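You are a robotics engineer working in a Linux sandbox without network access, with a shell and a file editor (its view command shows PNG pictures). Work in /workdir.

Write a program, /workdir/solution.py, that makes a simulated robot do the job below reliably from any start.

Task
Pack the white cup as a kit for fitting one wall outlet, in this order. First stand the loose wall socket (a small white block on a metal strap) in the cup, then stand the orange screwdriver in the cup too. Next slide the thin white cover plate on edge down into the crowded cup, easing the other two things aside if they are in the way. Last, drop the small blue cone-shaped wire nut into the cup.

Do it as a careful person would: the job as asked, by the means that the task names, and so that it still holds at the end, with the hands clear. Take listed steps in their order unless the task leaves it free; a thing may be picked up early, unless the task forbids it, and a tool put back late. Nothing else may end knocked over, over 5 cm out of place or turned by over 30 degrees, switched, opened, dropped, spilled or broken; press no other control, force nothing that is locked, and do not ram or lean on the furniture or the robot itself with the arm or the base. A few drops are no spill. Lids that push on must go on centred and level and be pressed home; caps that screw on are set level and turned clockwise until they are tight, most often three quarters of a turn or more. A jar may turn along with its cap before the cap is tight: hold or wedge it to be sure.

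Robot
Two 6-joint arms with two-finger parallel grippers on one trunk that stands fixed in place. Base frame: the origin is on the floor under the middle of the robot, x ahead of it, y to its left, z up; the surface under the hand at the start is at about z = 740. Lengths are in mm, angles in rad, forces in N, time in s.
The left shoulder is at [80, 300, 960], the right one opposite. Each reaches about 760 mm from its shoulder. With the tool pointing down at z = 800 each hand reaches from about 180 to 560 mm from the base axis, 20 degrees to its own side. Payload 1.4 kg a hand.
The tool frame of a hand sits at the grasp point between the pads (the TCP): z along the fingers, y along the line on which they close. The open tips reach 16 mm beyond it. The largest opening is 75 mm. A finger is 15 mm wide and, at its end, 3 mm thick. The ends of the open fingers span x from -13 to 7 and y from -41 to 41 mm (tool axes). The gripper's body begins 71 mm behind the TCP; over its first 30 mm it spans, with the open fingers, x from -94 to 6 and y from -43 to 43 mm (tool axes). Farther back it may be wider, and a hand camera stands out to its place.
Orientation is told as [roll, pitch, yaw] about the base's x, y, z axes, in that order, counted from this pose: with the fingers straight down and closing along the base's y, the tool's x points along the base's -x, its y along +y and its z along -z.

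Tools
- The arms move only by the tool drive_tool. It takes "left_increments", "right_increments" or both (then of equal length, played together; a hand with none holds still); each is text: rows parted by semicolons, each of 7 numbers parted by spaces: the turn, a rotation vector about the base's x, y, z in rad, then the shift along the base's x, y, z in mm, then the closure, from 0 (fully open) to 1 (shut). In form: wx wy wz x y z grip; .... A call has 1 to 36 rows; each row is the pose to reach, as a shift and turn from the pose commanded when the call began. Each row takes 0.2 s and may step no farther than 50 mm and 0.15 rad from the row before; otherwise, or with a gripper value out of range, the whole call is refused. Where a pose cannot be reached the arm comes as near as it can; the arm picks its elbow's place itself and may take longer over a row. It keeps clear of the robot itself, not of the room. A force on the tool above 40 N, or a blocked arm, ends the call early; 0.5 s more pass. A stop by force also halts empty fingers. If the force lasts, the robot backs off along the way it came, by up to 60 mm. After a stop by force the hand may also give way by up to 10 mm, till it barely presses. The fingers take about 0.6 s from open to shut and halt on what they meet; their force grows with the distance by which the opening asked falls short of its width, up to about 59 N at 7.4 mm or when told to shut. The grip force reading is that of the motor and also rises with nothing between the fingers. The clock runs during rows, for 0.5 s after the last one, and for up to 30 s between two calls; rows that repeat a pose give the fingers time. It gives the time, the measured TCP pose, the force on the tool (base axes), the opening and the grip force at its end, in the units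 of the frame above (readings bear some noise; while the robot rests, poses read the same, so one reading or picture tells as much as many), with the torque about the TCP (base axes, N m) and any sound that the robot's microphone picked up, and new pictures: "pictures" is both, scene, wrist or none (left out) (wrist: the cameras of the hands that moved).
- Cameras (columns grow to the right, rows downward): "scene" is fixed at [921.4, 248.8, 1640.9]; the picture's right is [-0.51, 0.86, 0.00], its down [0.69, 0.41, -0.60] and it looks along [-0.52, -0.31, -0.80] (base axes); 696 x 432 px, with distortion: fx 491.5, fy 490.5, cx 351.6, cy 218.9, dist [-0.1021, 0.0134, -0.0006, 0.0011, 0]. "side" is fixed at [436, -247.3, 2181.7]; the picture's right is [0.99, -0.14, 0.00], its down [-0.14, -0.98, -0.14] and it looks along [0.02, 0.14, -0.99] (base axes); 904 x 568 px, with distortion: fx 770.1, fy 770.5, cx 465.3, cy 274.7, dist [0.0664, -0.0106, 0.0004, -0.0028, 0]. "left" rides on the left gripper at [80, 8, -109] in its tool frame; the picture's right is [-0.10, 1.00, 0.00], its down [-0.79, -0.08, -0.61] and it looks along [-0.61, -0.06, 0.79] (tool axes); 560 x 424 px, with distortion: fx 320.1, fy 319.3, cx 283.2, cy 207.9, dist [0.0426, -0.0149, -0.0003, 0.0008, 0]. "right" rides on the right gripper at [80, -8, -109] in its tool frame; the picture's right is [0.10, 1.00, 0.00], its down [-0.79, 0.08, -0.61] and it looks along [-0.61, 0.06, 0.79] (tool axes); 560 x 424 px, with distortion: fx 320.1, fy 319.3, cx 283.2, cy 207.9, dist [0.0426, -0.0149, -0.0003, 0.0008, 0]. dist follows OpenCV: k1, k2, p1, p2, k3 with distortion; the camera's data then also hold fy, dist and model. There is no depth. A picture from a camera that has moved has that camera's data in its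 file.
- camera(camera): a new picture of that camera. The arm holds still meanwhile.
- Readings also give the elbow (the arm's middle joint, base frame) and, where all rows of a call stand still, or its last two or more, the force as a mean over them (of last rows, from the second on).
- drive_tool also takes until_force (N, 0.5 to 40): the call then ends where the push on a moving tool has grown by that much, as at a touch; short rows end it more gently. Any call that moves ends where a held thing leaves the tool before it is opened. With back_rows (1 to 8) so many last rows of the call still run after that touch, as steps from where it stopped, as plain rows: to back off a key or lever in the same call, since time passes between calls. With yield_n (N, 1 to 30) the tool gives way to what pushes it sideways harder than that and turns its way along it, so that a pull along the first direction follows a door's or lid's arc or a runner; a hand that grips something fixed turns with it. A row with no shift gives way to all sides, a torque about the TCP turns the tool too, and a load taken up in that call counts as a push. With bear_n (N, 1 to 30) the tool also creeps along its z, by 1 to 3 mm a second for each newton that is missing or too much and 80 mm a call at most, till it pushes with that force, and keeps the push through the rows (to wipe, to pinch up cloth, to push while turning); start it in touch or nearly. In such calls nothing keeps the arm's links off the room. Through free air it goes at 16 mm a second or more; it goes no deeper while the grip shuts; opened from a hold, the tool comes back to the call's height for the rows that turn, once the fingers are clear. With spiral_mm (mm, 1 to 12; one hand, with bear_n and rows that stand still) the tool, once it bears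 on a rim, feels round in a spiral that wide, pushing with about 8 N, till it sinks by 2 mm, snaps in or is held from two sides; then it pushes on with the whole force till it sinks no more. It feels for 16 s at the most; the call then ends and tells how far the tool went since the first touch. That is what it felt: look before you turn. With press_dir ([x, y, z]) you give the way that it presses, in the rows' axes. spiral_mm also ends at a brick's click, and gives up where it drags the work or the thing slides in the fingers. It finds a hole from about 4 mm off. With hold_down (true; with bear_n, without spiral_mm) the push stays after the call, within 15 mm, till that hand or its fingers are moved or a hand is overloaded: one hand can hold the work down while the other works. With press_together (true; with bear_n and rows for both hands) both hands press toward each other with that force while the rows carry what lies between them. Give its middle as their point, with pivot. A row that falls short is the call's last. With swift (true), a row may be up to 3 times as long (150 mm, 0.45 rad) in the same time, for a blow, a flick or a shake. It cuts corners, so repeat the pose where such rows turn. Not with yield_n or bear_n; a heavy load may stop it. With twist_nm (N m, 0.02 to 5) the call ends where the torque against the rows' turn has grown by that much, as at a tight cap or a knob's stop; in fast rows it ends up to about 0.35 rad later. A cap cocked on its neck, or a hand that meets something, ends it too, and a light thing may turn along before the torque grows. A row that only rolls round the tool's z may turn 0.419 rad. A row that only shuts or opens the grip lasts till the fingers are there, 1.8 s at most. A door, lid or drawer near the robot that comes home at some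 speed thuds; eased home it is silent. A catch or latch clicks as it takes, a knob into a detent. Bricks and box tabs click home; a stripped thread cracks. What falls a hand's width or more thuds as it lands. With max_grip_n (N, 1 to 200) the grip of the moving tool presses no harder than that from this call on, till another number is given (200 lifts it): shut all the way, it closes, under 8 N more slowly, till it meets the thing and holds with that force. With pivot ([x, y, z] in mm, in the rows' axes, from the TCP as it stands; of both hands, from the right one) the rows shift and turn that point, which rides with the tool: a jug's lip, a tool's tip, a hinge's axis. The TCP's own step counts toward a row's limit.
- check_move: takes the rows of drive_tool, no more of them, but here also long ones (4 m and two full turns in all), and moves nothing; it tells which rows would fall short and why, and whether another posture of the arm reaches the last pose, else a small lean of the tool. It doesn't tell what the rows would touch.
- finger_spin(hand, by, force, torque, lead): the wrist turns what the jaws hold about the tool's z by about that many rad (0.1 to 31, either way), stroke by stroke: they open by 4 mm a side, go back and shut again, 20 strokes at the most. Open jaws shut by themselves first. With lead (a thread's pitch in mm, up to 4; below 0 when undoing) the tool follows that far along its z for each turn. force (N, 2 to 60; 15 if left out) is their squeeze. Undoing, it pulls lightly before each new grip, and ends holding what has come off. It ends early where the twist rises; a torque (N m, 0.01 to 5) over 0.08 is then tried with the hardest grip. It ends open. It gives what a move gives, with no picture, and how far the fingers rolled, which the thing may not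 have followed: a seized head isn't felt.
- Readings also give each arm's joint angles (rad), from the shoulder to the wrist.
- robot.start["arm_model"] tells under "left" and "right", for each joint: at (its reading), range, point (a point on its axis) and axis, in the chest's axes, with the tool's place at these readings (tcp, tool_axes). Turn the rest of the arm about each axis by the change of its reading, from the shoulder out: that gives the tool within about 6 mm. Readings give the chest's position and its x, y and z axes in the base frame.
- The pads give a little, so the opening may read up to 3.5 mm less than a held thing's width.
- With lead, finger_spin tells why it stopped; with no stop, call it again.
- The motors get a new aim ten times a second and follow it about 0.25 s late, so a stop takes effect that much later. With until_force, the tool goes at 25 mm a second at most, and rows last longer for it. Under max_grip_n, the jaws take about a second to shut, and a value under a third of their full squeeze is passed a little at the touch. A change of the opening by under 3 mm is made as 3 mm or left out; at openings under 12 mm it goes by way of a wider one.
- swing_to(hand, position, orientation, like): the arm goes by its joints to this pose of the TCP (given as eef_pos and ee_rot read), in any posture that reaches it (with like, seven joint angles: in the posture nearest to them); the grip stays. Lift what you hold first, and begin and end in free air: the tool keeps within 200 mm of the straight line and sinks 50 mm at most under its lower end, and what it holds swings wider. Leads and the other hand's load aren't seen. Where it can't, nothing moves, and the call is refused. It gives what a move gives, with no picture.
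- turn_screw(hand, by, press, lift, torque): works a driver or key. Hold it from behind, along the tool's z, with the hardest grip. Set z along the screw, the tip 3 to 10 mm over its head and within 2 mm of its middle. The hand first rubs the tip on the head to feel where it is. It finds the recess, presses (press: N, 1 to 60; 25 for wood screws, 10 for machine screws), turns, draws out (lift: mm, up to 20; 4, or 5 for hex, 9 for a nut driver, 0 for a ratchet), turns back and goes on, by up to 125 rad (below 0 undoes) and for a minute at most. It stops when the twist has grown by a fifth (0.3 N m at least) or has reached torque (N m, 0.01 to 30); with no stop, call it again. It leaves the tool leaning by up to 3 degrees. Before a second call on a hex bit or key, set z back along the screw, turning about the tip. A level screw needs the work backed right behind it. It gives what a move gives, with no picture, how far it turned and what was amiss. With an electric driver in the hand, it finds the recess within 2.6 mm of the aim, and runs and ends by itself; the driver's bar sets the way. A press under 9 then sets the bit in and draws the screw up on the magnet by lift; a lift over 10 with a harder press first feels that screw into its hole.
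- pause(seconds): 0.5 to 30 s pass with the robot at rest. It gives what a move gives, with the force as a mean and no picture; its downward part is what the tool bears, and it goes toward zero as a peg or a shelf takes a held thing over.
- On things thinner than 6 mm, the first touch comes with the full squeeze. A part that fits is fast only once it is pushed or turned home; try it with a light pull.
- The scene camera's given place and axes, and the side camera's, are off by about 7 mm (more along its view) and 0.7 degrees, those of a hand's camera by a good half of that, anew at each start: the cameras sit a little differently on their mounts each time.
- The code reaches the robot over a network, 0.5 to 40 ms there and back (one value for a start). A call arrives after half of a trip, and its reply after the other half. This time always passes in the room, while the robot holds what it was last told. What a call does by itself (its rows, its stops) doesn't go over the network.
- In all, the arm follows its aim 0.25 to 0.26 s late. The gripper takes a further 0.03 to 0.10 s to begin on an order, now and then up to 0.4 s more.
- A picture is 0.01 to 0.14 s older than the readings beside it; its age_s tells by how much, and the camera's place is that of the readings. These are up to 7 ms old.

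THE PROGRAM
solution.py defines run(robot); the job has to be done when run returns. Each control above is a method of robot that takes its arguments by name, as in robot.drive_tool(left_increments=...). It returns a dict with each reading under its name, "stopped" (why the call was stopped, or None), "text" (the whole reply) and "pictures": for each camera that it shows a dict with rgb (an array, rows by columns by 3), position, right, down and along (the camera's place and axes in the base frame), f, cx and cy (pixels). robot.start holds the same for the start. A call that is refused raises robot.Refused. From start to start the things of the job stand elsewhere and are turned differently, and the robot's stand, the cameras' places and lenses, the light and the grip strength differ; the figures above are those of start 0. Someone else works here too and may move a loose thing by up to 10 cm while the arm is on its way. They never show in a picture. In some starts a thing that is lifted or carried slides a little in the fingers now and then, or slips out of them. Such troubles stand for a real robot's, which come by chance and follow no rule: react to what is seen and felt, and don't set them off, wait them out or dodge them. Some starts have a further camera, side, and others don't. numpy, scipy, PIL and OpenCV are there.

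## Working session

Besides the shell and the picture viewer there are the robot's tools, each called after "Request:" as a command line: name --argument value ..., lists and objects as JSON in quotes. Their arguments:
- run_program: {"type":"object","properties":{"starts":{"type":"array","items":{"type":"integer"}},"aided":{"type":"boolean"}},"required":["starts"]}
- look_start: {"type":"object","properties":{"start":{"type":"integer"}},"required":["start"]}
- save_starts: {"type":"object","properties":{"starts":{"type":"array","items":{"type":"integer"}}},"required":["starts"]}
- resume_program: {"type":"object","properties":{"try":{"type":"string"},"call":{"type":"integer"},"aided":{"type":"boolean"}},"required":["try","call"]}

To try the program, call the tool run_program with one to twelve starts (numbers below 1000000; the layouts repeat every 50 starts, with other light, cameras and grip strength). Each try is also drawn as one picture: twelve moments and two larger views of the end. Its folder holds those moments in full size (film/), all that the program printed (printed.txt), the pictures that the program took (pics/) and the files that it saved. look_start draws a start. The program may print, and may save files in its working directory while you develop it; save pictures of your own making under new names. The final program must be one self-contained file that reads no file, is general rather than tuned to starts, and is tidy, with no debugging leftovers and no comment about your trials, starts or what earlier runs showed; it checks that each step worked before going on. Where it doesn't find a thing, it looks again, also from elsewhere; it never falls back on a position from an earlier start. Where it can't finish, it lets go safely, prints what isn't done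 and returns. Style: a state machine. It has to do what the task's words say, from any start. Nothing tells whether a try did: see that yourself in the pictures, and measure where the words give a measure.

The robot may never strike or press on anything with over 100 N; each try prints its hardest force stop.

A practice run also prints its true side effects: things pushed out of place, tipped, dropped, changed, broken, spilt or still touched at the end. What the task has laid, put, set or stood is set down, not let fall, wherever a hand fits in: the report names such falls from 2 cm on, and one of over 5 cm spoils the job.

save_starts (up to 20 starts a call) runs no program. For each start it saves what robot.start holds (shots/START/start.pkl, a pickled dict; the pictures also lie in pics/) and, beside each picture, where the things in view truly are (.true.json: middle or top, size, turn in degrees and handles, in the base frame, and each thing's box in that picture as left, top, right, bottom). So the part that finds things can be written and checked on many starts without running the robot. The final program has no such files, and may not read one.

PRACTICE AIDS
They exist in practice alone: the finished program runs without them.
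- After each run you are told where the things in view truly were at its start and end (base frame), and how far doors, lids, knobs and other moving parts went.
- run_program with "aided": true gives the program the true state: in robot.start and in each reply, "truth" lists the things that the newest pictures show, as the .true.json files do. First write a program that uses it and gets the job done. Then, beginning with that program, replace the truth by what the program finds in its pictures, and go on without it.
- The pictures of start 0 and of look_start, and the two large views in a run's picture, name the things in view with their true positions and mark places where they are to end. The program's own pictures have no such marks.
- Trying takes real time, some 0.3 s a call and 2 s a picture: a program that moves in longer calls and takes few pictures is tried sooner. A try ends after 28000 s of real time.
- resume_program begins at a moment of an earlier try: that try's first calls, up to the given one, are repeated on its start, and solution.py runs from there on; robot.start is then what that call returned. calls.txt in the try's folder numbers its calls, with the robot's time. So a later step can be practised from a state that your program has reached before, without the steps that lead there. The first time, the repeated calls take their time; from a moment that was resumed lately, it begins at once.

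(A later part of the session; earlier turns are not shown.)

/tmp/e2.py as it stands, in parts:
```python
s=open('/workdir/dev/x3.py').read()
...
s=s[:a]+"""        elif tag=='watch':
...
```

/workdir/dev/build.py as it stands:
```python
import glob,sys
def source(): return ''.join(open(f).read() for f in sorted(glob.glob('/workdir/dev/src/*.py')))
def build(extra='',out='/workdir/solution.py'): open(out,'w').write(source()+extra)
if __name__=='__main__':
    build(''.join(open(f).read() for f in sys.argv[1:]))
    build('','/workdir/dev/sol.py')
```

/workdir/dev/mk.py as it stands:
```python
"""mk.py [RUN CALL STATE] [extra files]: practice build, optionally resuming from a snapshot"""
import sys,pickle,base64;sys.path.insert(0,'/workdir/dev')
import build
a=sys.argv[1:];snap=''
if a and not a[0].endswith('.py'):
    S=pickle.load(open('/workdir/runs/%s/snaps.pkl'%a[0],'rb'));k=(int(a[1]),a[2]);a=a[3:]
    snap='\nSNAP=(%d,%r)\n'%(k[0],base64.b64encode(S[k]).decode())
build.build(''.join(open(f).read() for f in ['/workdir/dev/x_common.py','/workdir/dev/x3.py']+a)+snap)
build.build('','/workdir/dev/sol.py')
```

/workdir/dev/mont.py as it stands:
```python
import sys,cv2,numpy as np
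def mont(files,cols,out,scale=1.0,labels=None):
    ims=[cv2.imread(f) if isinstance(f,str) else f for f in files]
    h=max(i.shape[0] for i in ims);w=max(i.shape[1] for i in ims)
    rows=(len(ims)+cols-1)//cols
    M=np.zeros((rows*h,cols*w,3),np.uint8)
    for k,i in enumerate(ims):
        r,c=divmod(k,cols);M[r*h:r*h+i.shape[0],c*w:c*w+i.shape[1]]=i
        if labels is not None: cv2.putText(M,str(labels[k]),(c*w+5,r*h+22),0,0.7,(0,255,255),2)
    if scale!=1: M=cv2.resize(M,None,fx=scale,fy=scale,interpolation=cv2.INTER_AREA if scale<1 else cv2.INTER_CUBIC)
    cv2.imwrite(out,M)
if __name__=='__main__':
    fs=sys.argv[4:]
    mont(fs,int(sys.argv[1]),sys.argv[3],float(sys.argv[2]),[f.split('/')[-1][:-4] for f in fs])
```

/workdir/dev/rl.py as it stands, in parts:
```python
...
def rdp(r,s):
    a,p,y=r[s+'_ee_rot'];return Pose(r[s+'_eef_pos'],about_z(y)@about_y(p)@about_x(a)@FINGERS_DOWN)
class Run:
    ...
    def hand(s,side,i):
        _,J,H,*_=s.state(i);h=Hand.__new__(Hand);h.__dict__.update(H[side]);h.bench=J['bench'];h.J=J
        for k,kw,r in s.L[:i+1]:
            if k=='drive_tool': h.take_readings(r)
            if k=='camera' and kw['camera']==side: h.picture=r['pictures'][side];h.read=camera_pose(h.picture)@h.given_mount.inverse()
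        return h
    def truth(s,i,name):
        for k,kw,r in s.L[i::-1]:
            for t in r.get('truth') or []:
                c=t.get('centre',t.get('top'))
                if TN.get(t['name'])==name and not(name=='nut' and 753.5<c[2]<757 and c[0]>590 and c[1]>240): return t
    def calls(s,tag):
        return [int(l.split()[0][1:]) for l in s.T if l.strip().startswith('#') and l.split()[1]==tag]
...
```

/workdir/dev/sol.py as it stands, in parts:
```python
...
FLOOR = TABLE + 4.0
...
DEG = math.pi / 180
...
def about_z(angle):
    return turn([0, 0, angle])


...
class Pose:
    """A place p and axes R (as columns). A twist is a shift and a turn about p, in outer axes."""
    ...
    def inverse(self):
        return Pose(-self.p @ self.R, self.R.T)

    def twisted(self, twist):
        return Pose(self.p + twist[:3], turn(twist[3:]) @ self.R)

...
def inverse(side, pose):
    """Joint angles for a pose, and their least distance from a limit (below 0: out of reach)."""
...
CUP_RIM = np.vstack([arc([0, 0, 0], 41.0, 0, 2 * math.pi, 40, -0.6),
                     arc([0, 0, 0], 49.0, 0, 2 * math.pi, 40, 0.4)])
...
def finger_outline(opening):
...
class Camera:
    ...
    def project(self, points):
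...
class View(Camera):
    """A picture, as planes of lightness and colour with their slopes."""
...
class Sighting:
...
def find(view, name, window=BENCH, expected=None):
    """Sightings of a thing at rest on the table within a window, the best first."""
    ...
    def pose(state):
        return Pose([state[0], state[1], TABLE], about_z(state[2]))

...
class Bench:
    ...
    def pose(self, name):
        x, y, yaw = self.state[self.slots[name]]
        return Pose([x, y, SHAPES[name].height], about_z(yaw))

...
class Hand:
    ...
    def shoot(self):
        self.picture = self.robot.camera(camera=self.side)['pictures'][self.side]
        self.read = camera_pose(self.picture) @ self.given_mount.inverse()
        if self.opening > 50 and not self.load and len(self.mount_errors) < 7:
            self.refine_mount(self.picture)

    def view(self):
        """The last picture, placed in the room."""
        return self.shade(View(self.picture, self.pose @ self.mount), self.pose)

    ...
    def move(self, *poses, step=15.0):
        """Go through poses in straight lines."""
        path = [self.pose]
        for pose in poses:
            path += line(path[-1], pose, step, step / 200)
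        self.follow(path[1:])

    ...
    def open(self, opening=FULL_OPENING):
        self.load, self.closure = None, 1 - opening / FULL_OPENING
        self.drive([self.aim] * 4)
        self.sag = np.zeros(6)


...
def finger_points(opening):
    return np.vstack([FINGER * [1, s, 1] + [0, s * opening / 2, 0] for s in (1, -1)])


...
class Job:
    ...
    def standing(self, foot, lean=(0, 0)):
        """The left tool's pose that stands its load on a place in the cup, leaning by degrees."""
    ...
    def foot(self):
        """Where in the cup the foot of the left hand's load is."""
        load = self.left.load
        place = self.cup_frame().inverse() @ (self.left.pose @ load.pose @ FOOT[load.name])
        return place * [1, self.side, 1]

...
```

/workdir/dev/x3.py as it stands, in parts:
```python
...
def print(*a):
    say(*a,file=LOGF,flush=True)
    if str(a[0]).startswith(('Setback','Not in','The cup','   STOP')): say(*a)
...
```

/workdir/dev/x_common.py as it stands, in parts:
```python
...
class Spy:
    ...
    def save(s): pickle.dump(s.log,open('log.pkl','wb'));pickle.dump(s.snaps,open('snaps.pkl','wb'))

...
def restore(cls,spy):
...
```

```bash
cd /workdir; python3 dev/seq.py 021_start22 2 30 socket | cut -c1-110; python3 - <<'E'
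import pickle
L=pickle.load(open('/workdir/runs/021_start22/log.pkl','rb'))
for i in range(2,31):
    r=L[i][2];t=[t for t in r['truth'] if 'recept' in t['name']][0]
    print(i,r['left_joint angles'],t['foot_top_z'],L[i][1]['left_increments'].split(';')[-1])
E
```

```text
2 58.5s driL cup [530 104 744] op 17 tcp [ 10   7 104] f [0 1 3] | soc [10  2 72] y-117 t90
3 59.2s driL cup [530 104 744] op 17 tcp [  8   4 102] f [ 4  0 -4] | soc [ 8  2 69] y-117 t89
4 59.9s driL cup [530 104 744] op 17 tcp [ 10   5 108] f [ 1 -1 -5] | soc [ 9  1 75] y-117 t90
5 60.6s driL cup [530 104 744] op 17 tcp [ 11   4 108] f [-1  1  3] | soc [11  2 76] y-117 t91
6 61.3s driL cup [530 104 744] op 17 tcp [  9   6 103] f [-3  1  1] | soc [ 9  2 71] y-117 t90
7 62.2s driL cup [530 104 744] op 17 tcp [ 15   5 105] f [-1  0 -4] | soc [14  1 71] y-117 t88
8 63.2s driL cup [530 104 744] op 17 tcp [16  6 92] f [-3  0  2] | soc [15  1 59] y-117 t88
9 63.9s driL cup [530 104 744] op 17 tcp [16  8 92] f [ 3 -2 -4] | soc [15  3 59] y-117 t88
10 64.6s driL cup [530 104 744] op 17 tcp [15  4 92] f [ 2 -1 -2] | soc [14  1 59] y-117 t88
11 65.3s driL cup [530 104 744] op 17 tcp [15  7 94] f [-1  0 -2] | soc [14  1 60] y-117 t88
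12 66.0s driL cup [530 104 744] op 17 tcp [17  4 95] f [-2  2  3] | soc [15  2 62] y-117 t88
13 67.2s driL cup [530 104 744] op 17 tcp [17  7 88] f [-6  1  3] | soc [15  2 55] y-117 t88
14 67.9s driL cup [530 104 744] op 17 tcp [17  5 87] f [2 0 1] | soc [16  3 54] y-117 t88
15 68.8s driL cup [530 104 744] op 18 tcp [17  5 86] f [0 1 0] | soc [16  3 53] y-117 t88
16 70.2s driL cup [530 105 744] op 22 tcp [18  5 86] f [-1  2  1] | soc [20  1 51] y-112 t83
17 71.8s driL cup [530 105 744] op 30 tcp [19  5 88] f [0 0 2] | soc [20  1 51] y-112 t83
18 73.5s driL cup [530 105 744] op 30 tcp [24  7 84] f [-3  1  0] | soc [20  1 51] y-111 t82
19 75.8s driL cup [531 105 744] op 17 tcp [23  7 84] f [-3  1  1] | soc [18  3 51] y-106 t82
20 77.1s driL cup [531 105 744] op 17 tcp [11  4 98] f [ 5 -1 -3] | soc [ 9  3 66] y-105 t87
21 77.8s driL cup [531 105 744] op 17 tcp [13  6 86] f [0 0 3] | soc [11  2 55] y-105 t87
22 78.6s driL cup [531 105 744] op 17 tcp [14  4 88] f [ 2  0 -4] | soc [12  3 56] y-105 t88
23 79.3s driL cup [531 105 744] op 17 tcp [15  4 93] f [ 2 -1 -1] | soc [12  2 61] y-106 t88
24 80.0s driL cup [531 105 744] op 17 tcp [15  6 93] f [-3  1  2] | soc [13  2 61] y-106 t88
25 81.1s driL cup [531 105 744] op 17 tcp [15  4 86] f [-1  0  2] | soc [13  3 55] y-105 t88
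26 81.9s driL cup [531 105 744] op 17 tcp [15  5 85] f [-1  0  3] | soc [14  4 54] y-105 t88
27 82.6s driL cup [531 105 744] op 17 tcp [17  6 85] f [-2  0  3] | soc [15  3 54] y-105 t89
28 83.5s driL cup [531 105 744] op 18 tcp [17  5 85] f [-1  0  4] | soc [16  3 54] y-106 t89
29 84.9s driL cup [531 106 744] op 22 tcp [18  4 85] f [-1  1  2] | soc [ 4  1 36] y-97 t49
30 86.5s driL cup [531 105 744] op 30 tcp [19  6 86] f [0 1 2] | soc [ 5  2 36] y-97 t49
2 [0.36, 0.572, 0.0, 2.168, -0.782, 1.485, -0.049] [764.0, 868.0]  -0.0091 0.0044 -0.0035 -1.3020 -1.1246 -59.9917 1.0000
3 [0.363, 0.571, 0.0, 2.173, -0.777, 1.482, -0.058] [761.0, 866.0] 0.0027 -0.0127 -0.0165 -1.5025 -4.4257 9.1599 1.0000
4 [0.36, 0.562, 0.0, 2.173, -0.78, 1.475, -0.051] [767.0, 871.0] -0.0183 -0.0215 0.0103 6.8027 1.4457 8.4672 1.0000
5 [0.363, 0.565, 0.0, 2.171, -0.787, 1.482, -0.052] [768.0, 872.0] 0.0193 0.0185 -0.0028 -3.1176 -1.3645 -12.6624 1.0000
6 [0.36, 0.571, 0.0, 2.171, -0.778, 1.482, -0.058] [763.0, 867.0] 0.0066 0.0166 0.0078 -0.4935 4.7998 -4.6259 1.0000
7 [0.361, 0.572, 0.0, 2.114, -0.688, 1.482, -0.052] [763.0, 868.0]  -0.0011 0.0137 -0.0047 7.5601 -6.8399 14.1933 1.0000
8 [0.36, 0.616, 0.0, 2.114, -0.73, 1.477, -0.056] [750.0, 855.0]  0.0081 0.0085 -0.0019 0.3550 3.3553 -23.4684 1.0000
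9 [0.358, 0.614, 0.0, 2.115, -0.733, 1.484, -0.056] [750.0, 855.0] -0.0026 -0.0160 0.0073 -0.2974 1.3800 8.7250 1.0000
10 [0.361, 0.613, 0.0, 2.119, -0.735, 1.473, -0.059] [751.0, 855.0] 0.0004 0.0103 -0.0162 -3.7014 -4.8636 -1.0543 1.0000
11 [0.358, 0.607, 0.0, 2.119, -0.728, 1.484, -0.051] [752.0, 857.0] -0.0077 -0.0076 0.0214 5.9052 3.8748 4.6772 1.0000
12 [0.363, 0.609, 0.0, 2.117, -0.737, 1.478, -0.058] [754.0, 859.0] 0.0087 0.0057 -0.0201 -2.4056 -4.8790 -9.0844 1.0000
13 [0.358, 0.63, 0.0, 2.114, -0.75, 1.478, -0.054] [747.0, 852.0]  -0.0041 0.0023 0.0172 1.8509 4.5220 -6.0867 1.0000
14 [0.363, 0.635, 0.0, 2.115, -0.759, 1.482, -0.056] [746.0, 851.0] 0.0107 0.0075 -0.0108 -5.0313 -2.0676 -7.0515 1.0000
15 [0.363, 0.639, 0.0, 2.117, -0.766, 1.484, -0.058] [745.0, 849.0]  0.0000 0.0000 0.0000 0.0000 0.0000 0.0000 1.0000
16 [0.363, 0.639, 0.0, 2.117, -0.766, 1.484, -0.058] [742.0, 848.0]  0.0000 0.0000 0.0000 0.0000 0.0000 0.0000 0.7200
17 [0.363, 0.639, 0.0, 2.117, -0.775, 1.485, -0.059] [742.0, 848.0]  0.0000 0.0000 0.0000 0.0000 0.0000 0.0000 0.6000
18 [0.36, 0.637, 0.0, 2.012, -0.562, 1.487, -0.068] [741.0, 849.0]  0.0473 0.1044 0.0087 7.4751 2.3817 -4.7626 0.6000
19 [0.36, 0.639, 0.0, 2.005, -0.552, 1.487, -0.065] [741.0, 848.0]  0.0000 0.0000 0.0000 0.0000 0.0000 0.0000 1.0000
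20 [0.363, 0.579, 0.0, 2.129, -0.702, 1.489, -0.056] [757.0, 863.0]  -0.0525 -0.1101 -0.0011 -9.7174 -0.9152 29.9941 1.0000
21 [0.358, 0.625, 0.0, 2.129, -0.754, 1.487, -0.056] [746.0, 852.0] 0.0081 0.0086 -0.0019 2.2736 2.5888 -21.4871 1.0000
22 [0.363, 0.623, 0.0, 2.129, -0.759, 1.487, -0.059] [748.0, 853.0] -0.0090 -0.0293 -0.0110 1.7827 -5.7271 14.1622 1.0000
23 [0.361, 0.611, 0.0, 2.128, -0.754, 1.482, -0.061] [753.0, 858.0] -0.0024 -0.0045 0.0077 2.3750 3.8292 2.5571 1.0000
24 [0.36, 0.613, 0.0, 2.128, -0.752, 1.485, -0.058] [753.0, 858.0] 0.0032 0.0236 0.0113 -1.8875 1.9403 -12.1419 1.0000
25 [0.363, 0.634, 0.0, 2.128, -0.773, 1.489, -0.058] [747.0, 852.0]  0.0000 0.0000 -0.0077 -1.5290 -3.7547 -6.0323 1.0000
26 [0.363, 0.639, 0.0, 2.128, -0.778, 1.489, -0.058] [745.0, 850.0] 0.0081 0.0085 -0.0019 -2.5238 4.4053 -6.9558 1.0000
27 [0.361, 0.646, 0.0, 2.128, -0.798, 1.489, -0.058] [746.0, 850.0] 0.0000 0.0000 -0.0000 -0.0241 0.0090 -2.9920 1.0000
28 [0.361, 0.649, 0.0, 2.128, -0.803, 1.485, -0.063] [745.0, 850.0]  0.0000 0.0000 0.0000 0.0000 0.0000 0.0000 1.0000
29 [0.361, 0.653, 0.0, 2.129, -0.819, 1.485, -0.063] [732.0, 827.0]  0.0000 0.0000 0.0000 0.0000 0.0000 0.0000 0.7200
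30 [0.36, 0.653, 0.0, 2.128, -0.822, 1.484, -0.063] [732.0, 827.0]  0.0000 0.0000 0.0000 0.0000 0.0000 0.0000 0.6000
```

```bash
cd /workdir; sed -n 8,26p runs/016_start22/trace.txt; cat > /tmp/a.py <<'E'
exec(open('/workdir/dev/rl.py').read())
for run in ('016_start22','016_start5','016_start4','015_start0','015_start5','015_start22'):
    R=Run(run);i=R.calls('down')[0];h=R.hand('left',i);C=Pose([*h.bench.pose('cup').p[:2],FLOOR],about_z(h.J['facing'])).inverse()
    P=C@h.pose;t=R.truth(i,'socket')
    print(run,'est tcp',P.p,'pitch %.1f'%math.degrees(math.acos(-P.R[2,2])),'read',(C@h.read).p,'load',h.load.pose.p,'tcp in sock',h.load.pose.inverse().p,'true',C@t['centre'],t['tilt'])
E
python3 /tmp/a.py
```

```text
 11    27s choose socket
      #11 choose 1.29 ('left', array([-49.,   0.,  13.]), 70) None
 11    27s approach socket
      #13 see socket 0.88/0.92  pre [-0.  -0.7 -4.8] err [-1.8  2.4]
 13    31s grasp socket
      #15 see socket 0.85/0.88  pre [ 0.1  0.3 -1.6] err [-2.   2.7]
      #18 at grasp off [-0.1  0.5  1.8] z -1.8 [3.7, -1.4, -0.4]
      #19 gripped 17.3 27.4
      #21 load 0.63/0.62 still 0.39 [-1.1 -0.7 -0.1] [ 0.5 -1.1 -0.8] est c [40.5 -0.7 27. ] slant 68.6 TRUE c [40.2 -2.3 26. ] tilt 0 est 2
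 21    40s carry socket
 24    48s align socket
      #26 see cup 0.60/0.96  pre [-1.1 -1.3  1.9] err [ 2.4 -2. ]
      #26 watch 0.62/0.87 [ 1.  -0.3 -2.1] [0.3 2.4 4. ] mid [ 11.4   0.4 184.3] lean 2.3 cup err [ 3.  -0.9]  | soc [  9  -1 186] t88
      #29 hover foot [  3   1 128] mid [ 10   1 180] cup err [ 3.  -0.9]  | soc [  7  -1 180] t90
 29    55s stand_socket socket
      #32 h20 foot [ 8  2 20] mid [15  2 72] cup err [ 3.  -0.9]  | soc [12  1 72] t89
      #33 h-2 foot [13  0  0] mid [23  0 52] cup err [ 3.  -0.9]  | soc [20  2 52] t87
      #33 down foot [13  0  0] mid [23  0 52] cup err [ 3.  -0.9]  | soc [20  2 52] t87
 36    66s inspect socket
016_start22 est tcp [ 11.5   1.6 101.3] pitch 68.6 read [18.5  5.2 85.6] load [42.1 -1.  28.6] tcp in sock [-49.1  -1.5  13.3] true [16.8  2.9 52. ] 87
016_start5 est tcp [  9.8   0.9 100. ] pitch 63.9 read [  6.1  -5.5 111.5] load [38.7 -0.4 32.1] tcp in sock [-48.3  -2.1  13.8] true [18.  -4.9 52. ] 88
016_start4 est tcp [  3.5   1.4 112.1] pitch 80.4 read [ -0.4   0.4 109.4] load [47.2  1.9 33.2] tcp in sock [-51.3  -0.1  26.3] true [27.3 -0.3 62. ] 110Traceback (most recent call last):
  File "/tmp/a.py", line 3, in <module>
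    R=Run(run);i=R.calls('down')[0];h=R.hand('left',i);C=Pose([*h.bench.pose('cup').p[:2],FLOOR],about_z(h.J['facing'])).inverse()
                 ~~~~~~~~~~~~~~~^^^
IndexError: list index out of range
```

```bash
cd /workdir; cat > dev/x6.py <<'E'
class EJob(TJob):
    def show(s,tag):
        t=s.robot.raw['socket'];c=s.robot.raw['cup'];C=Pose([*s.robot.T['cup'].p[:2],FLOOR],about_z(s.facing)).inverse()
        say(tag,s.foot().round(),(C@t['centre']).round(),t['tilt'],t['foot_top_z'],c.get('centre',c.get('top')),s.robot.last['left_ft_force']);return t['tilt']
    def stand_socket(s):
        h=s.left
        h.move(s.standing((5,-1,80)),step=10)
        for x,lean in ((6,1),(6,6),(0,6),(0,12)):
            h.move(s.standing((x,-2,22),(lean,0)),step=8)
            h.move(s.standing((x,-2,8),(lean,0)),step=8);s.show('%d %d above'%(x,lean))
            for z in (2,-2,-6):
                h.move(s.standing((x,-2,z),(lean,0)),step=3);s.show('   %d'%z)
            s.right.shoot()
        s.todo=[];s.finish=lambda:0
    def recover(s): s.finish=lambda:0
def run(robot):
    spy=Spy(robot)
    try: restore(EJob,spy).run()
    finally: spy.save()
E
python3 dev/mk.py 016_start22 29 stand_socket dev/x6.py
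```

```text
(no output)
```

Request:
resume_program --try "016_start22" --call 29 --aided true

```text
start 22: the program ran to its end; ended at 79 s after 25 calls; force stops 0; side effects: new receptacle is still touched; picture: runs/022_start22/film.png
truly, at the start (base frame, mm): unfitted wall receptacle middle [363.0, 234.0, 752.0], turned -97.0 degrees; wash cup top [530.0, 104.0, 744.0], turned -5.0 degrees; cross screwdriver middle [399.0, -299.0, 755.0], turned 137.0 degrees; outlet cover plate middle [420.0, 133.0, 743.0], turned -2.0 degrees; wire nut middle [545.0, 185.0, 752.0], turned -107.0 degrees; laser level switch middle [574.0, -389.0, 841.0], turned to -0.0 degrees (shut 0.0, open 44.0); laser level middle [580.0, -400.0, 787.0], turned -75.0 degrees; flagging tape middle [460.0, -94.0, 755.0], turned -90.0 degrees; brush cup middle [530.0, 104.0, 795.0], turned -5.0 degrees; wire nut middle [654.0, 374.0, 755.0], turned -97.0 degrees; stud finder middle [420.0, -580.0, 756.0], turned 70.0 degrees; wire nut middle [682.0, 342.0, 755.0], turned -87.0 degrees; stud finder switch middle [405.0, -620.0, 778.0], turned to -0.0 degrees (shut 0.0, open 44.0); wire nut middle [654.0, 469.0, 755.0], turned -180.0 degrees; wire nut middle [710.0, 311.0, 755.0], turned -171.0 degrees; wire nut middle [682.0, 438.0, 755.0], turned -175.0 degrees
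truly, at the end (base frame, mm): unfitted wall receptacle middle [550.0, 99.0, 793.0], turned -117.0 degrees; wash cup top [535.0, 104.0, 744.0], turned -5.0 degrees; cross screwdriver middle [399.0, -299.0, 755.0], turned 137.0 degrees; outlet cover plate middle [420.0, 133.0, 743.0], turned -2.0 degrees; wire nut middle [545.0, 185.0, 752.0], turned -107.0 degrees; brush cup middle [535.0, 104.0, 795.0], turned -5.0 degrees; flagging tape middle [460.0, -94.0, 755.0], turned -90.0 degrees; voltage pen switch middle [759.0, -27.0, 767.0], turned to -0.0 degrees (shut 0.0, open 44.0); wire nut middle [710.0, 311.0, 755.0], turned -171.0 degrees; wire nut middle [682.0, 342.0, 755.0], turned -87.0 degrees; voltage pen middle [813.0, -18.0, 751.0], turned 10.0 degrees; wire nut middle [654.0, 374.0, 755.0], turned -97.0 degrees; wire nut middle [738.0, 342.0, 755.0], turned 7.0 degrees; parts tray middle [710.0, 390.0, 754.0], turned -90.0 degrees; print button middle [900.0, 95.0, 792.0], slid to -0.0 (shut 0.0, open 3.0); wire nut middle [710.0, 406.0, 755.0], turned -173.0 degrees
truly, parts that move: laser level switch turns from 0 (shut) to 44 (open) degrees: -0 at the start, -0 to -0 on the way, -0 at the end; stud finder switch turns from 0 (shut) to 44 (open) degrees: -0 at the start, -0 to -0 on the way, -0 at the end; voltage pen switch turns from 0 (shut) to 44 (open) degrees: -0 at the start, -0 to -0 on the way, -0 at the end; print button slides from 0 (shut) to 3 (open) mm: -0 at the start, -0 to -0 on the way, -0 at the end; label dial turns from 0 (shut) to 120 (open) degrees: 0 at the start, 0 to 0 on the way, 0 at the end
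6 1 above [ 7. -3.  7.] [12.  2. 59.] 89 [751.0, 856.0] [530.0, 104.0, 795.0] [0.5, 0.1, 2.0]
   2 [ 6. -3.  2.] [11.  2. 54.] 89 [746.0, 850.0] [530.0, 104.0, 795.0] [0.7, 0.9, 2.4]
   -2 [ 9. -2.  1.] [14.  1. 54.] 90 [746.0, 850.0] [530.0, 104.0, 795.0] [-3.5, 0.5, 3.0]
   -6 [13. -2.  1.] [17.  2. 54.] 91 [746.0, 850.0] [530.0, 104.0, 795.0] [-0.1, 0.1, 3.2]
6 6 above [ 7. -1.  8.] [16.  3. 60.] 84 [751.0, 857.0] [530.0, 104.0, 795.0] [0.3, -0.1, 2.2]
   2 [ 7. -4.  2.] [16.  3. 54.] 84 [745.0, 851.0] [530.0, 104.0, 795.0] [-3.5, 0.4, 2.5]
   -2 [ 9. -0.  0.] [17.  3. 51.] 82 [742.0, 848.0] [530.0, 104.0, 795.0] [-0.8, 0.7, 1.9]
   -6 [12. -3.  0.] [19.  2. 51.] 83 [742.0, 848.0] [532.0, 104.0, 795.0] [-3.6, 0.8, 4.3]
0 6 above [ 2. -1.  8.] [ 9.  2. 58.] 82 [749.0, 856.0] [532.0, 104.0, 795.0] [-0.9, 0.0, 2.1]
   2 [ 1. -1.  2.] [ 8.  1. 52.] 82 [742.0, 849.0] [532.0, 104.0, 795.0] [0.8, 0.3, 1.7]
   -2 [ 3. -1.  0.] [10.  1. 51.] 82 [742.0, 848.0] [532.0, 104.0, 795.0] [-0.7, -0.1, 1.9]
   -6 [ 7. -1.  0.] [13.  1. 51.] 83 [742.0, 848.0] [532.0, 104.0, 795.0] [-1.2, 1.1, 2.4]
0 12 above [ 2. -2.  9.] [13.  2. 58.] 76 [749.0, 856.0] [534.0, 104.0, 795.0] [0.9, 0.2, 2.2]
   2 [ 1. -3.  2.] [12.  2. 51.] 76 [742.0, 849.0] [534.0, 104.0, 795.0] [-0.7, 0.4, 1.6]
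   -2 [ 3. -3. -0.] [14.  1. 49.] 76 [740.0, 847.0] [534.0, 104.0, 795.0] [0.4, -1.4, 2.6]
   -6 [ 7. -1. -0.] [16.  1. 49.] 77 [740.0, 847.0] [535.0, 104.0, 795.0] [-1.2, 0.8, 2.6]
```

```bash
cd /workdir; cat > /tmp/a.py <<'E'
exec(open('/workdir/dev/rl.py').read())
L=pickle.load(open('/workdir/runs/022_start22/log.pkl','rb'))
ims=[]
for k,kw,r in L:
    if k=='camera':
        im=r['pictures']['right']['rgb'][::-1,::-1,::-1];ims.append(im)
a=np.hstack([cv2.resize((255*(im[90:330,150:420]/255)**.6).astype(np.uint8),None,fx=2.4,fy=2.4,interpolation=cv2.INTER_CUBIC) for im in ims[:2]])
cv2.imwrite('/workdir/dev/m1.png',a)
E
python3 /tmp/a.py
```

```text
(no output)
```

View /workdir/dev/m1.png

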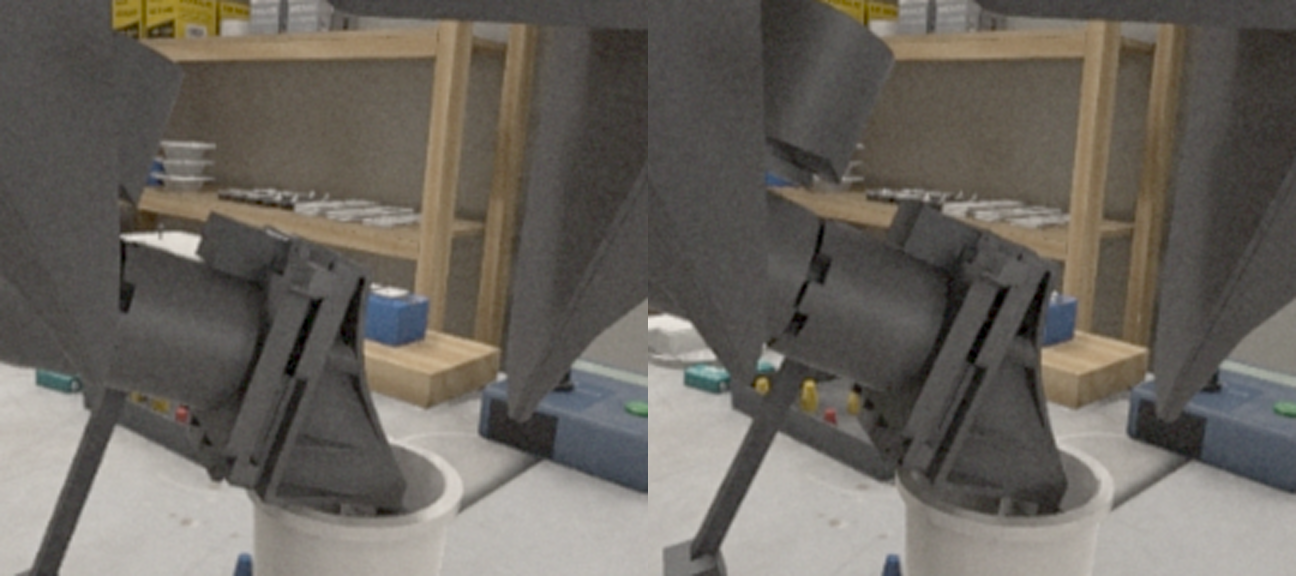

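```bash
cd /workdir; cat > /tmp/a.py <<'E'
exec(open('/workdir/dev/rl.py').read())
R=Run('022_start22');R.S={(k[0]-29,k[1]):v for k,v in R.S.items()}
ims=[]
for i,(k,kw,r) in enumerate(R.L):
    if k=='camera' and len(ims)<2:
        l,rt=R.hand('left',i),R.hand('right',i);v=View(rt.picture,rt.pose@rt.mount);pic=rt.picture
        s=find(v,'cup',np.array([rt.bench.pose('cup').p[:2]-30,rt.bench.pose('cup').p[:2]+30]),rt.bench.pose('cup'));d=s[0].pose.p-rt.bench.pose('cup').p if s else 0;print(d,s and s[0].score)
        C=Pose([*l.bench.pose('cup').p[:2],FLOOR],about_z(l.J['facing'])).inverse();P=C@l.pose;print('tcp',P.p,'pitch',math.degrees(math.acos(-P.R[2,2])))
        x0,y0,K=200,100,5
        im=cv2.resize((255*(pic['rgb'][y0:y0+130,x0:x0+140,::-1]/255)**.55).astype(np.uint8),None,fx=K,fy=K,interpolation=cv2.INTER_CUBIC)
        def dots(p,c):
            for q in v.project(p): cv2.circle(im,tuple(int(t) for t in (q-[x0,y0]+.5)*K),2,c,-1)
        dots(rt.bench.pose('cup')@CUP_RIM[:,:3],(0,255,0));dots(l.pose@finger_points(17.3),(0,0,255));dots(l.pose@finger_outline(17.3)[:,:3],(0,255,255))
        ims.append(im[::-1,::-1])
cv2.imwrite('/workdir/dev/m1.png',np.hstack(ims))
E
python3 /tmp/a.py
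```

```text
[ 1.1  1.1 -0.5] 0.43868738328001766
tcp [  5.8   3.5 101.8] pitch 71.55509284148604
[ 4.4  1.  -1.4] 0.4158163797385756
tcp [ 13.9   4.4 101.5] pitch 66.32794903229333
```

View /workdir/dev/m1.png

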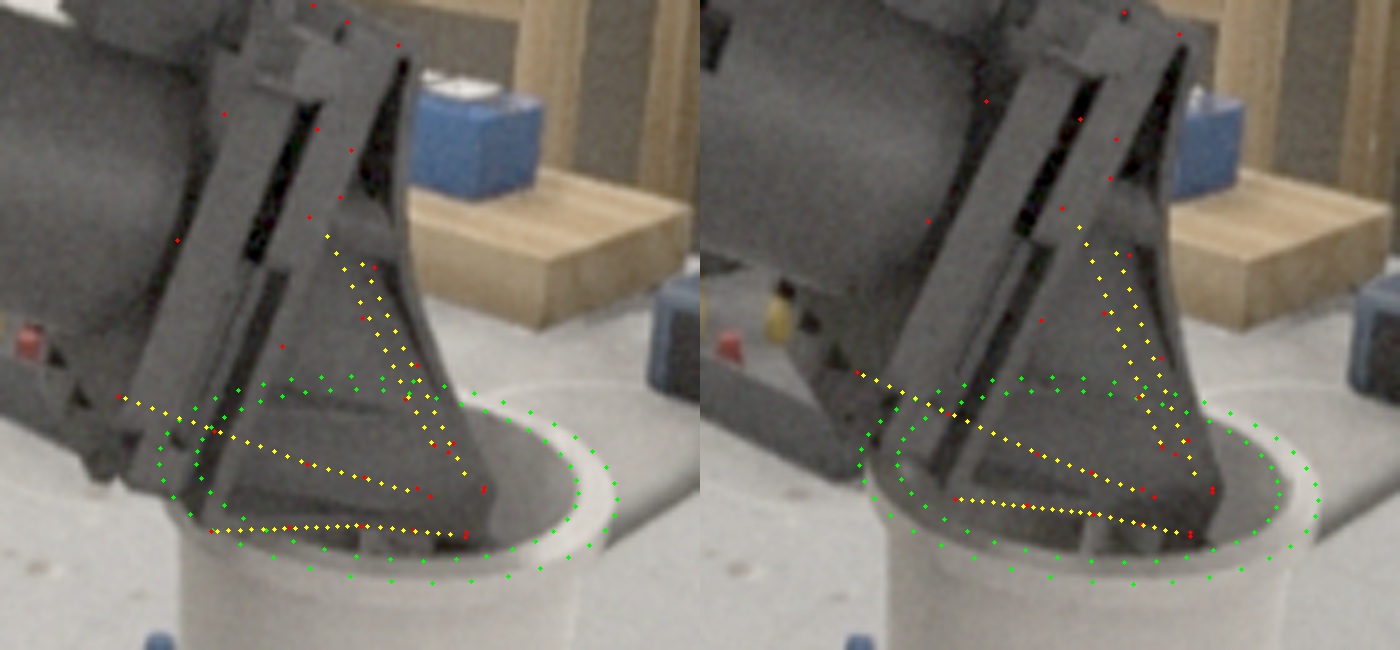

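```bash
cd /workdir; cat > dev/t_fric.py <<'E'
exec(open('/workdir/dev/rl.py').read())
np.set_printoptions(precision=2)
def data(run,side):
    L=pickle.load(open('/workdir/runs/%s/log.pkl'%run,'rb'));aim=rdp(L[0][2],side);q=inverse(side,aim)[0];out=[]
    for k,kw,r in L[1:]:
        if k!='drive_tool': continue
        if side+'_increments' not in kw: q=inverse(side,rdp(r,side))[0];continue
        rows=np.array([[float(v) for v in t.split()] for t in kw[side+'_increments'].split(';')])
        Q=np.array([inverse(side,aim)[0]]+[inverse(side,aim.twisted(np.r_[t[3:6],t[:3]]))[0] for t in rows]);aim=aim.twisted(np.r_[rows[-1,3:6],rows[-1,:3]])
        read=rdp(r,side);q1=inverse(side,read)[0]
        if r['stopped'] or 'as far as' in r['text']: aim=read;q=q1;continue
        way=np.zeros(6)
        for j in range(6):
            # last extreme that lies more than 1.5 deg from the end decides, else the net motion
            d=Q[-1,j]-Q[::-1,j];big=d[np.abs(d)>1.5*DEG];way[j]=np.sign(big[0]) if len(big) else np.sign(q1[j]-q[j])*(abs(q1[j]-q[j])>0.1*DEG)
        out.append((np.degrees(Q[-1]-q1),way,np.degrees(q1-q),r[side+'_opening'],np.degrees(q1),len(rows)));q=q1
    return out
if __name__=='__main__':
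  for run in ('015_start0','015_start22','015_start4','015_start5','016_start22','016_start4','016_start5'):
    D=data(run,'left');E=np.array([d[0] for d in D]);W=np.array([d[1] for d in D]);M=np.array([d[2] for d in D])
    for tag,sel in (('big',np.abs(M)>3),('small',np.abs(M)<=1)):
        f=[];s=[];sd=[]
        for j in range(6):
            p,m=E[(W[:,j]>0)&sel[:,j],j],E[(W[:,j]<0)&sel[:,j],j];f.append((np.median(p)-np.median(m))/2);s.append((np.median(p)+np.median(m))/2);sd.append(1.48*np.median(np.abs(np.r_[p-np.median(p),m-np.median(m)])))
        print(run,tag.ljust(5),'f',np.array(f),'s',np.array(s),'sd',np.array(sd))
E
python3 dev/t_fric.py
```

```text
015_start0 big   f [ 0.19  0.62  0.38  0.2  -0.03 -0.06] s [-0.07 -0.19 -0.04 -0.5   0.12 -0.21] sd [0.14 0.19 0.36 0.53 0.14 0.14]
015_start0 small f [0.15 0.69 0.36 0.01 0.19 0.14] s [ 0.02  0.04 -0.34 -0.29 -0.08  0.1 ] sd [0.06 0.42 0.62 0.59 0.16 0.11]
015_start22 big   f [0.22 0.54 0.39 0.23 0.24 0.19] s [ 0.   -0.03 -0.07 -0.   -0.02 -0.01] sd [0.14 0.26 0.35 0.31 0.22 0.18]
015_start22 small f [0.14 0.71 0.24 0.14 0.07 0.16] s [ 0.08  0.03 -0.15 -0.04  0.06  0.01] sd [0.1  0.42 0.38 0.39 0.21 0.17]
015_start4 big   f [0.14 0.81 0.51 0.45 0.33 0.23] s [ 0.   -0.02 -0.18 -0.35 -0.02 -0.03] sd [0.13 0.3  0.29 0.42 0.21 0.13]
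015_start4 small f [0.12 0.82 0.4  0.23 0.11 0.13] s [ 0.   -0.03 -0.16 -0.4  -0.06  0.03] sd [0.08 0.28 0.18 0.5  0.23 0.13]
015_start5 big   f [0.23 0.68 0.51 0.41 0.19 0.26] s [-0.11 -0.03 -0.13 -0.16  0.18 -0.1 ] sd [0.11 0.4  0.27 0.43 0.07 0.22]
015_start5 small f [0.13 0.67 0.25 0.15 0.14 0.15] s [-0.09 -0.2  -0.06 -0.07  0.14 -0.04] sd [0.1  0.22 0.39 0.6  0.26 0.13]
016_start22 big   f [0.25 0.34 0.42 0.24 0.29 0.17] s [-0.07  0.12 -0.09 -0.22  0.22 -0.12] sd [0.2  0.61 0.58 0.7  0.59 0.49]
016_start22 small f [ 0.17  0.95 -0.01  0.19  0.16 -0.24] s [-0.05  0.19  0.02 -0.23  0.34 -0.5 ] sd [0.16 0.44 0.2  0.25 0.67 0.54]
016_start4 big   f [0.19 0.56 0.47 0.39 0.31 0.34] s [-0.01 -0.28 -0.26  0.46  0.1   0.01] sd [0.13 0.28 0.25 0.43 0.19 0.2 ]
016_start4 small f [0.11 0.64 0.16 0.07 0.22 0.13] s [ 0.04  0.02 -0.1   0.17 -0.02  0.09] sd [0.06 0.31 0.35 0.35 0.25 0.14]
016_start5 big   f [0.17 0.5  0.4  0.19 0.3  0.31] s [-0.07  0.02  0.08 -0.1   0.   -0.17] sd [0.16 0.32 0.46 0.3  0.14 0.21]
016_start5 small f [0.11 0.63 0.14 0.08 0.09 0.14] s [ 0.04 -0.05 -0.06 -0.22 -0.03 -0.05] sd [0.12 0.19 0.39 0.36 0.2  0.11]
```

```bash
cd /workdir; grep -n "at grasp\|gripped\|grasp plate\|choose\|Setback\|shifted" runs/015_start22/trace.txt | sed -n 8,60p | cut -c1-150; for r in 015_start0 015_start4 015_start5 016_start5; do echo $r; grep -A14 "grasp plate" runs/$r/trace.txt | grep "at grasp\|gripped\|see plate" | cut -c1-120; done
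```

```text
41:      #51 gripped 26.6 43.8
45:      #63 gripped 31.4 45.7
51:Setback: the cup is not where it was
72:102   199s choose plate
73:      #102 choose 1.38 ('left', array([-51.,   0.,  16.]), 74) None
76:104   205s grasp plate
78:      #112 at grasp off [ 0.9  0.4 -5.5] z 5.5 [-4.0, 3.4, 4.8]
80:      #124 at grasp off [ 3.8 -0.4 -4.7] z 5.6 [-2.1, 1.0, 4.6]
82:      #133 at grasp off [ 0.4  2.2 -6.2] z 6.0 [0.2, -2.4, 4.2]
84:      #143 at grasp off [ 0.5  1.2 -6.6] z 6.4 [1.2, -2.4, 4.7]
85:      #144 at grasp off [ 0.4  3.6 -8.5] z 8.2 [3.6, -2.9, -1.4]
86:      #145 gripped 0.0 31.3
87:Setback: the fingers did not close on the plate as they should
92:151   254s choose plate
93:      #151 choose 1.38 ('left', array([-51.,   0.,  16.]), 74) None
96:153   261s grasp plate
98:      #161 at grasp off [-0.2  2.6 -6.4] z 6.1 [0.3, 0.6, 3.8]
100:      #170 at grasp off [ 1.5  2.4 -5.4] z 5.6 [0.2, -2.6, 5.3]
102:      #182 at grasp off [ 2.1 -1.1 -4.7] z 5.1 [-4.9, 4.5, 4.6]
104:      #190 at grasp off [ 0.2  2.  -7.9] z 7.6 [-2.3, 1.9, 4.6]
105:      #191 at grasp off [ 0.1  1.9 -8.7] z 8.3 [-4.5, 5.5, 1.5]
106:      #192 gripped 0.0 34.3
107:Setback: the fingers did not close on the plate as they should
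112:198   309s choose plate
113:      #198 choose 1.37 ('left', array([-51.,   0.,  16.]), 74) None
116:200   316s grasp plate
118:      #209 at grasp off [ 2.1  1.9 -5.7] z 6.0 [-5.5, 4.4, 5.3]
120:      #221 at grasp off [ 0.9  0.1 -5.7] z 5.8 [-5.3, 5.8, 5.0]
122:      #231 at grasp off [ 2.1  1.1 -5.1] z 5.5 [-5.7, 4.1, 5.0]
124:      #243 at grasp off [ 0.7  1.6 -6. ] z 6.0 [0.6, -0.5, 4.6]
125:      #244 at grasp off [ 1.3  1.2 -6.2] z 6.3 [6.5, -6.5, -0.5]
126:      #245 gripped 31.4 0.1
127:Setback: the fingers did not close on the plate as they should
132:251   365s choose plate
133:      #251 choose 1.37 ('left', array([-51.,   0.,  16.]), 74) None
137:253   369s grasp plate
139:      #263 at grasp off [ 0.4  2.3 -0. ] z 0.1 [-4.9, 1.7, 6.0]
140:      #264 at grasp off [ 0.6  2.3 -0.5] z 0.6 [-0.2, 0.7, -1.5]
141:      #265 gripped 69.3 27.3
146:Setback: the cup is not where it was
152:Setback: the cup was not found
156:Setback: the cup was not found
160:Setback: the cup was not found
164:Setback: the cup was not found
168:Setback: the cup was not found
172:Setback: the cup was not found
176:Setback: the cup was not found
180:Setback: the cup was not found
184:Setback: the cup was not found
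188:Setback: the cup was not found
192:Setback: the left arm was stopped: stopped in row 7 (left hand): the force on the tool passed its limit at 45 N (the readings are from after the s
015_start0
015_start4
      #148 see plate 0.92/0.74  pre [-1.   0.2  3. ] err [-1.7 -0.7]
      #154 at grasp off [-1.4  1.  -1.2] z 0.7 [-1.0, 2.6, 1.5]
      #155 at grasp off [-1.   1.8 -2. ] z 1.6 [0.5, -0.7, 0.9]
      #156 gripped 69.1 30.3
015_start5
      #128 see plate 0.90/0.71  pre [ 0.2 -0.7 -1.2] err [ 2.4 -1.7]
      #134 at grasp off [ 1.3 -2.  -0.8] z 1.1 [-2.6, 3.7, 3.7]
      #135 at grasp off [ 1.8 -2.1 -1.7] z 2.1 [-0.9, 0.9, -0.8]
      #136 gripped 69.0 32.3
016_start5
      #126 see plate 0.82/1.00  pre [ 1.  -1.8  2.3] err [1.4 1.3]
      #131 at grasp off [ 0.6  0.8 -1.2] z 1.2 [-1.6, -1.8, 3.3]
      #132 at grasp off [ 0.7  0.7 -1.4] z 1.4 [3.5, 3.6, 0.2]
      #133 gripped 69.0 31.6
      #145 see plate 0.93/0.86  pre [ 2.  -0.4 -0.3] err [3.5 0.7]
      #147 see plate 0.93/0.75  pre [ 0.7  0.1 -0.2] err [3.5 0.7]
      #153 at grasp off [ 0.7  1.  -0.3] z 0.6 [-1.2, 1.9, 2.8]
      #154 at grasp off [ 1.3  0.9 -1.2] z 1.6 [1.2, -5.1, -1.4]
      #155 gripped 0.0 0.0
```

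```bash
cd /workdir; cat > /tmp/a.py <<'E'
exec(open('/workdir/dev/rl.py').read())
ims=[]
for run in ('015_start0','015_start4','015_start5','015_start22','016_start22','016_start4','016_start5'):
    R=Run(run)
    for i in R.calls('inspect')[:4]:
        h=R.hand('left',i);v=h.view();c=v.project(h.bench.pose('cup').p).astype(int)
        im=np.pad(h.picture['rgb'],((130,130),(130,130),(0,0)))[c[1]+130-85:c[1]+130+115,c[0]+130-100:c[0]+130+100,::-1][::-1,::-1]
        im=cv2.resize((255*(im/255)**.7).astype(np.uint8),(250,250));cv2.putText(im,'%s %d'%(run[1:].replace('_start','/'),i),(2,12),0,.45,(0,255,255));ims.append(im)
while len(ims)%6: ims.append(ims[0]*0)
cv2.imwrite('/workdir/dev/m1.png',np.vstack([np.hstack(ims[k:k+6]) for k in range(0,len(ims),6)]))
E
python3 /tmp/a.py
```

```text
(no output)
```

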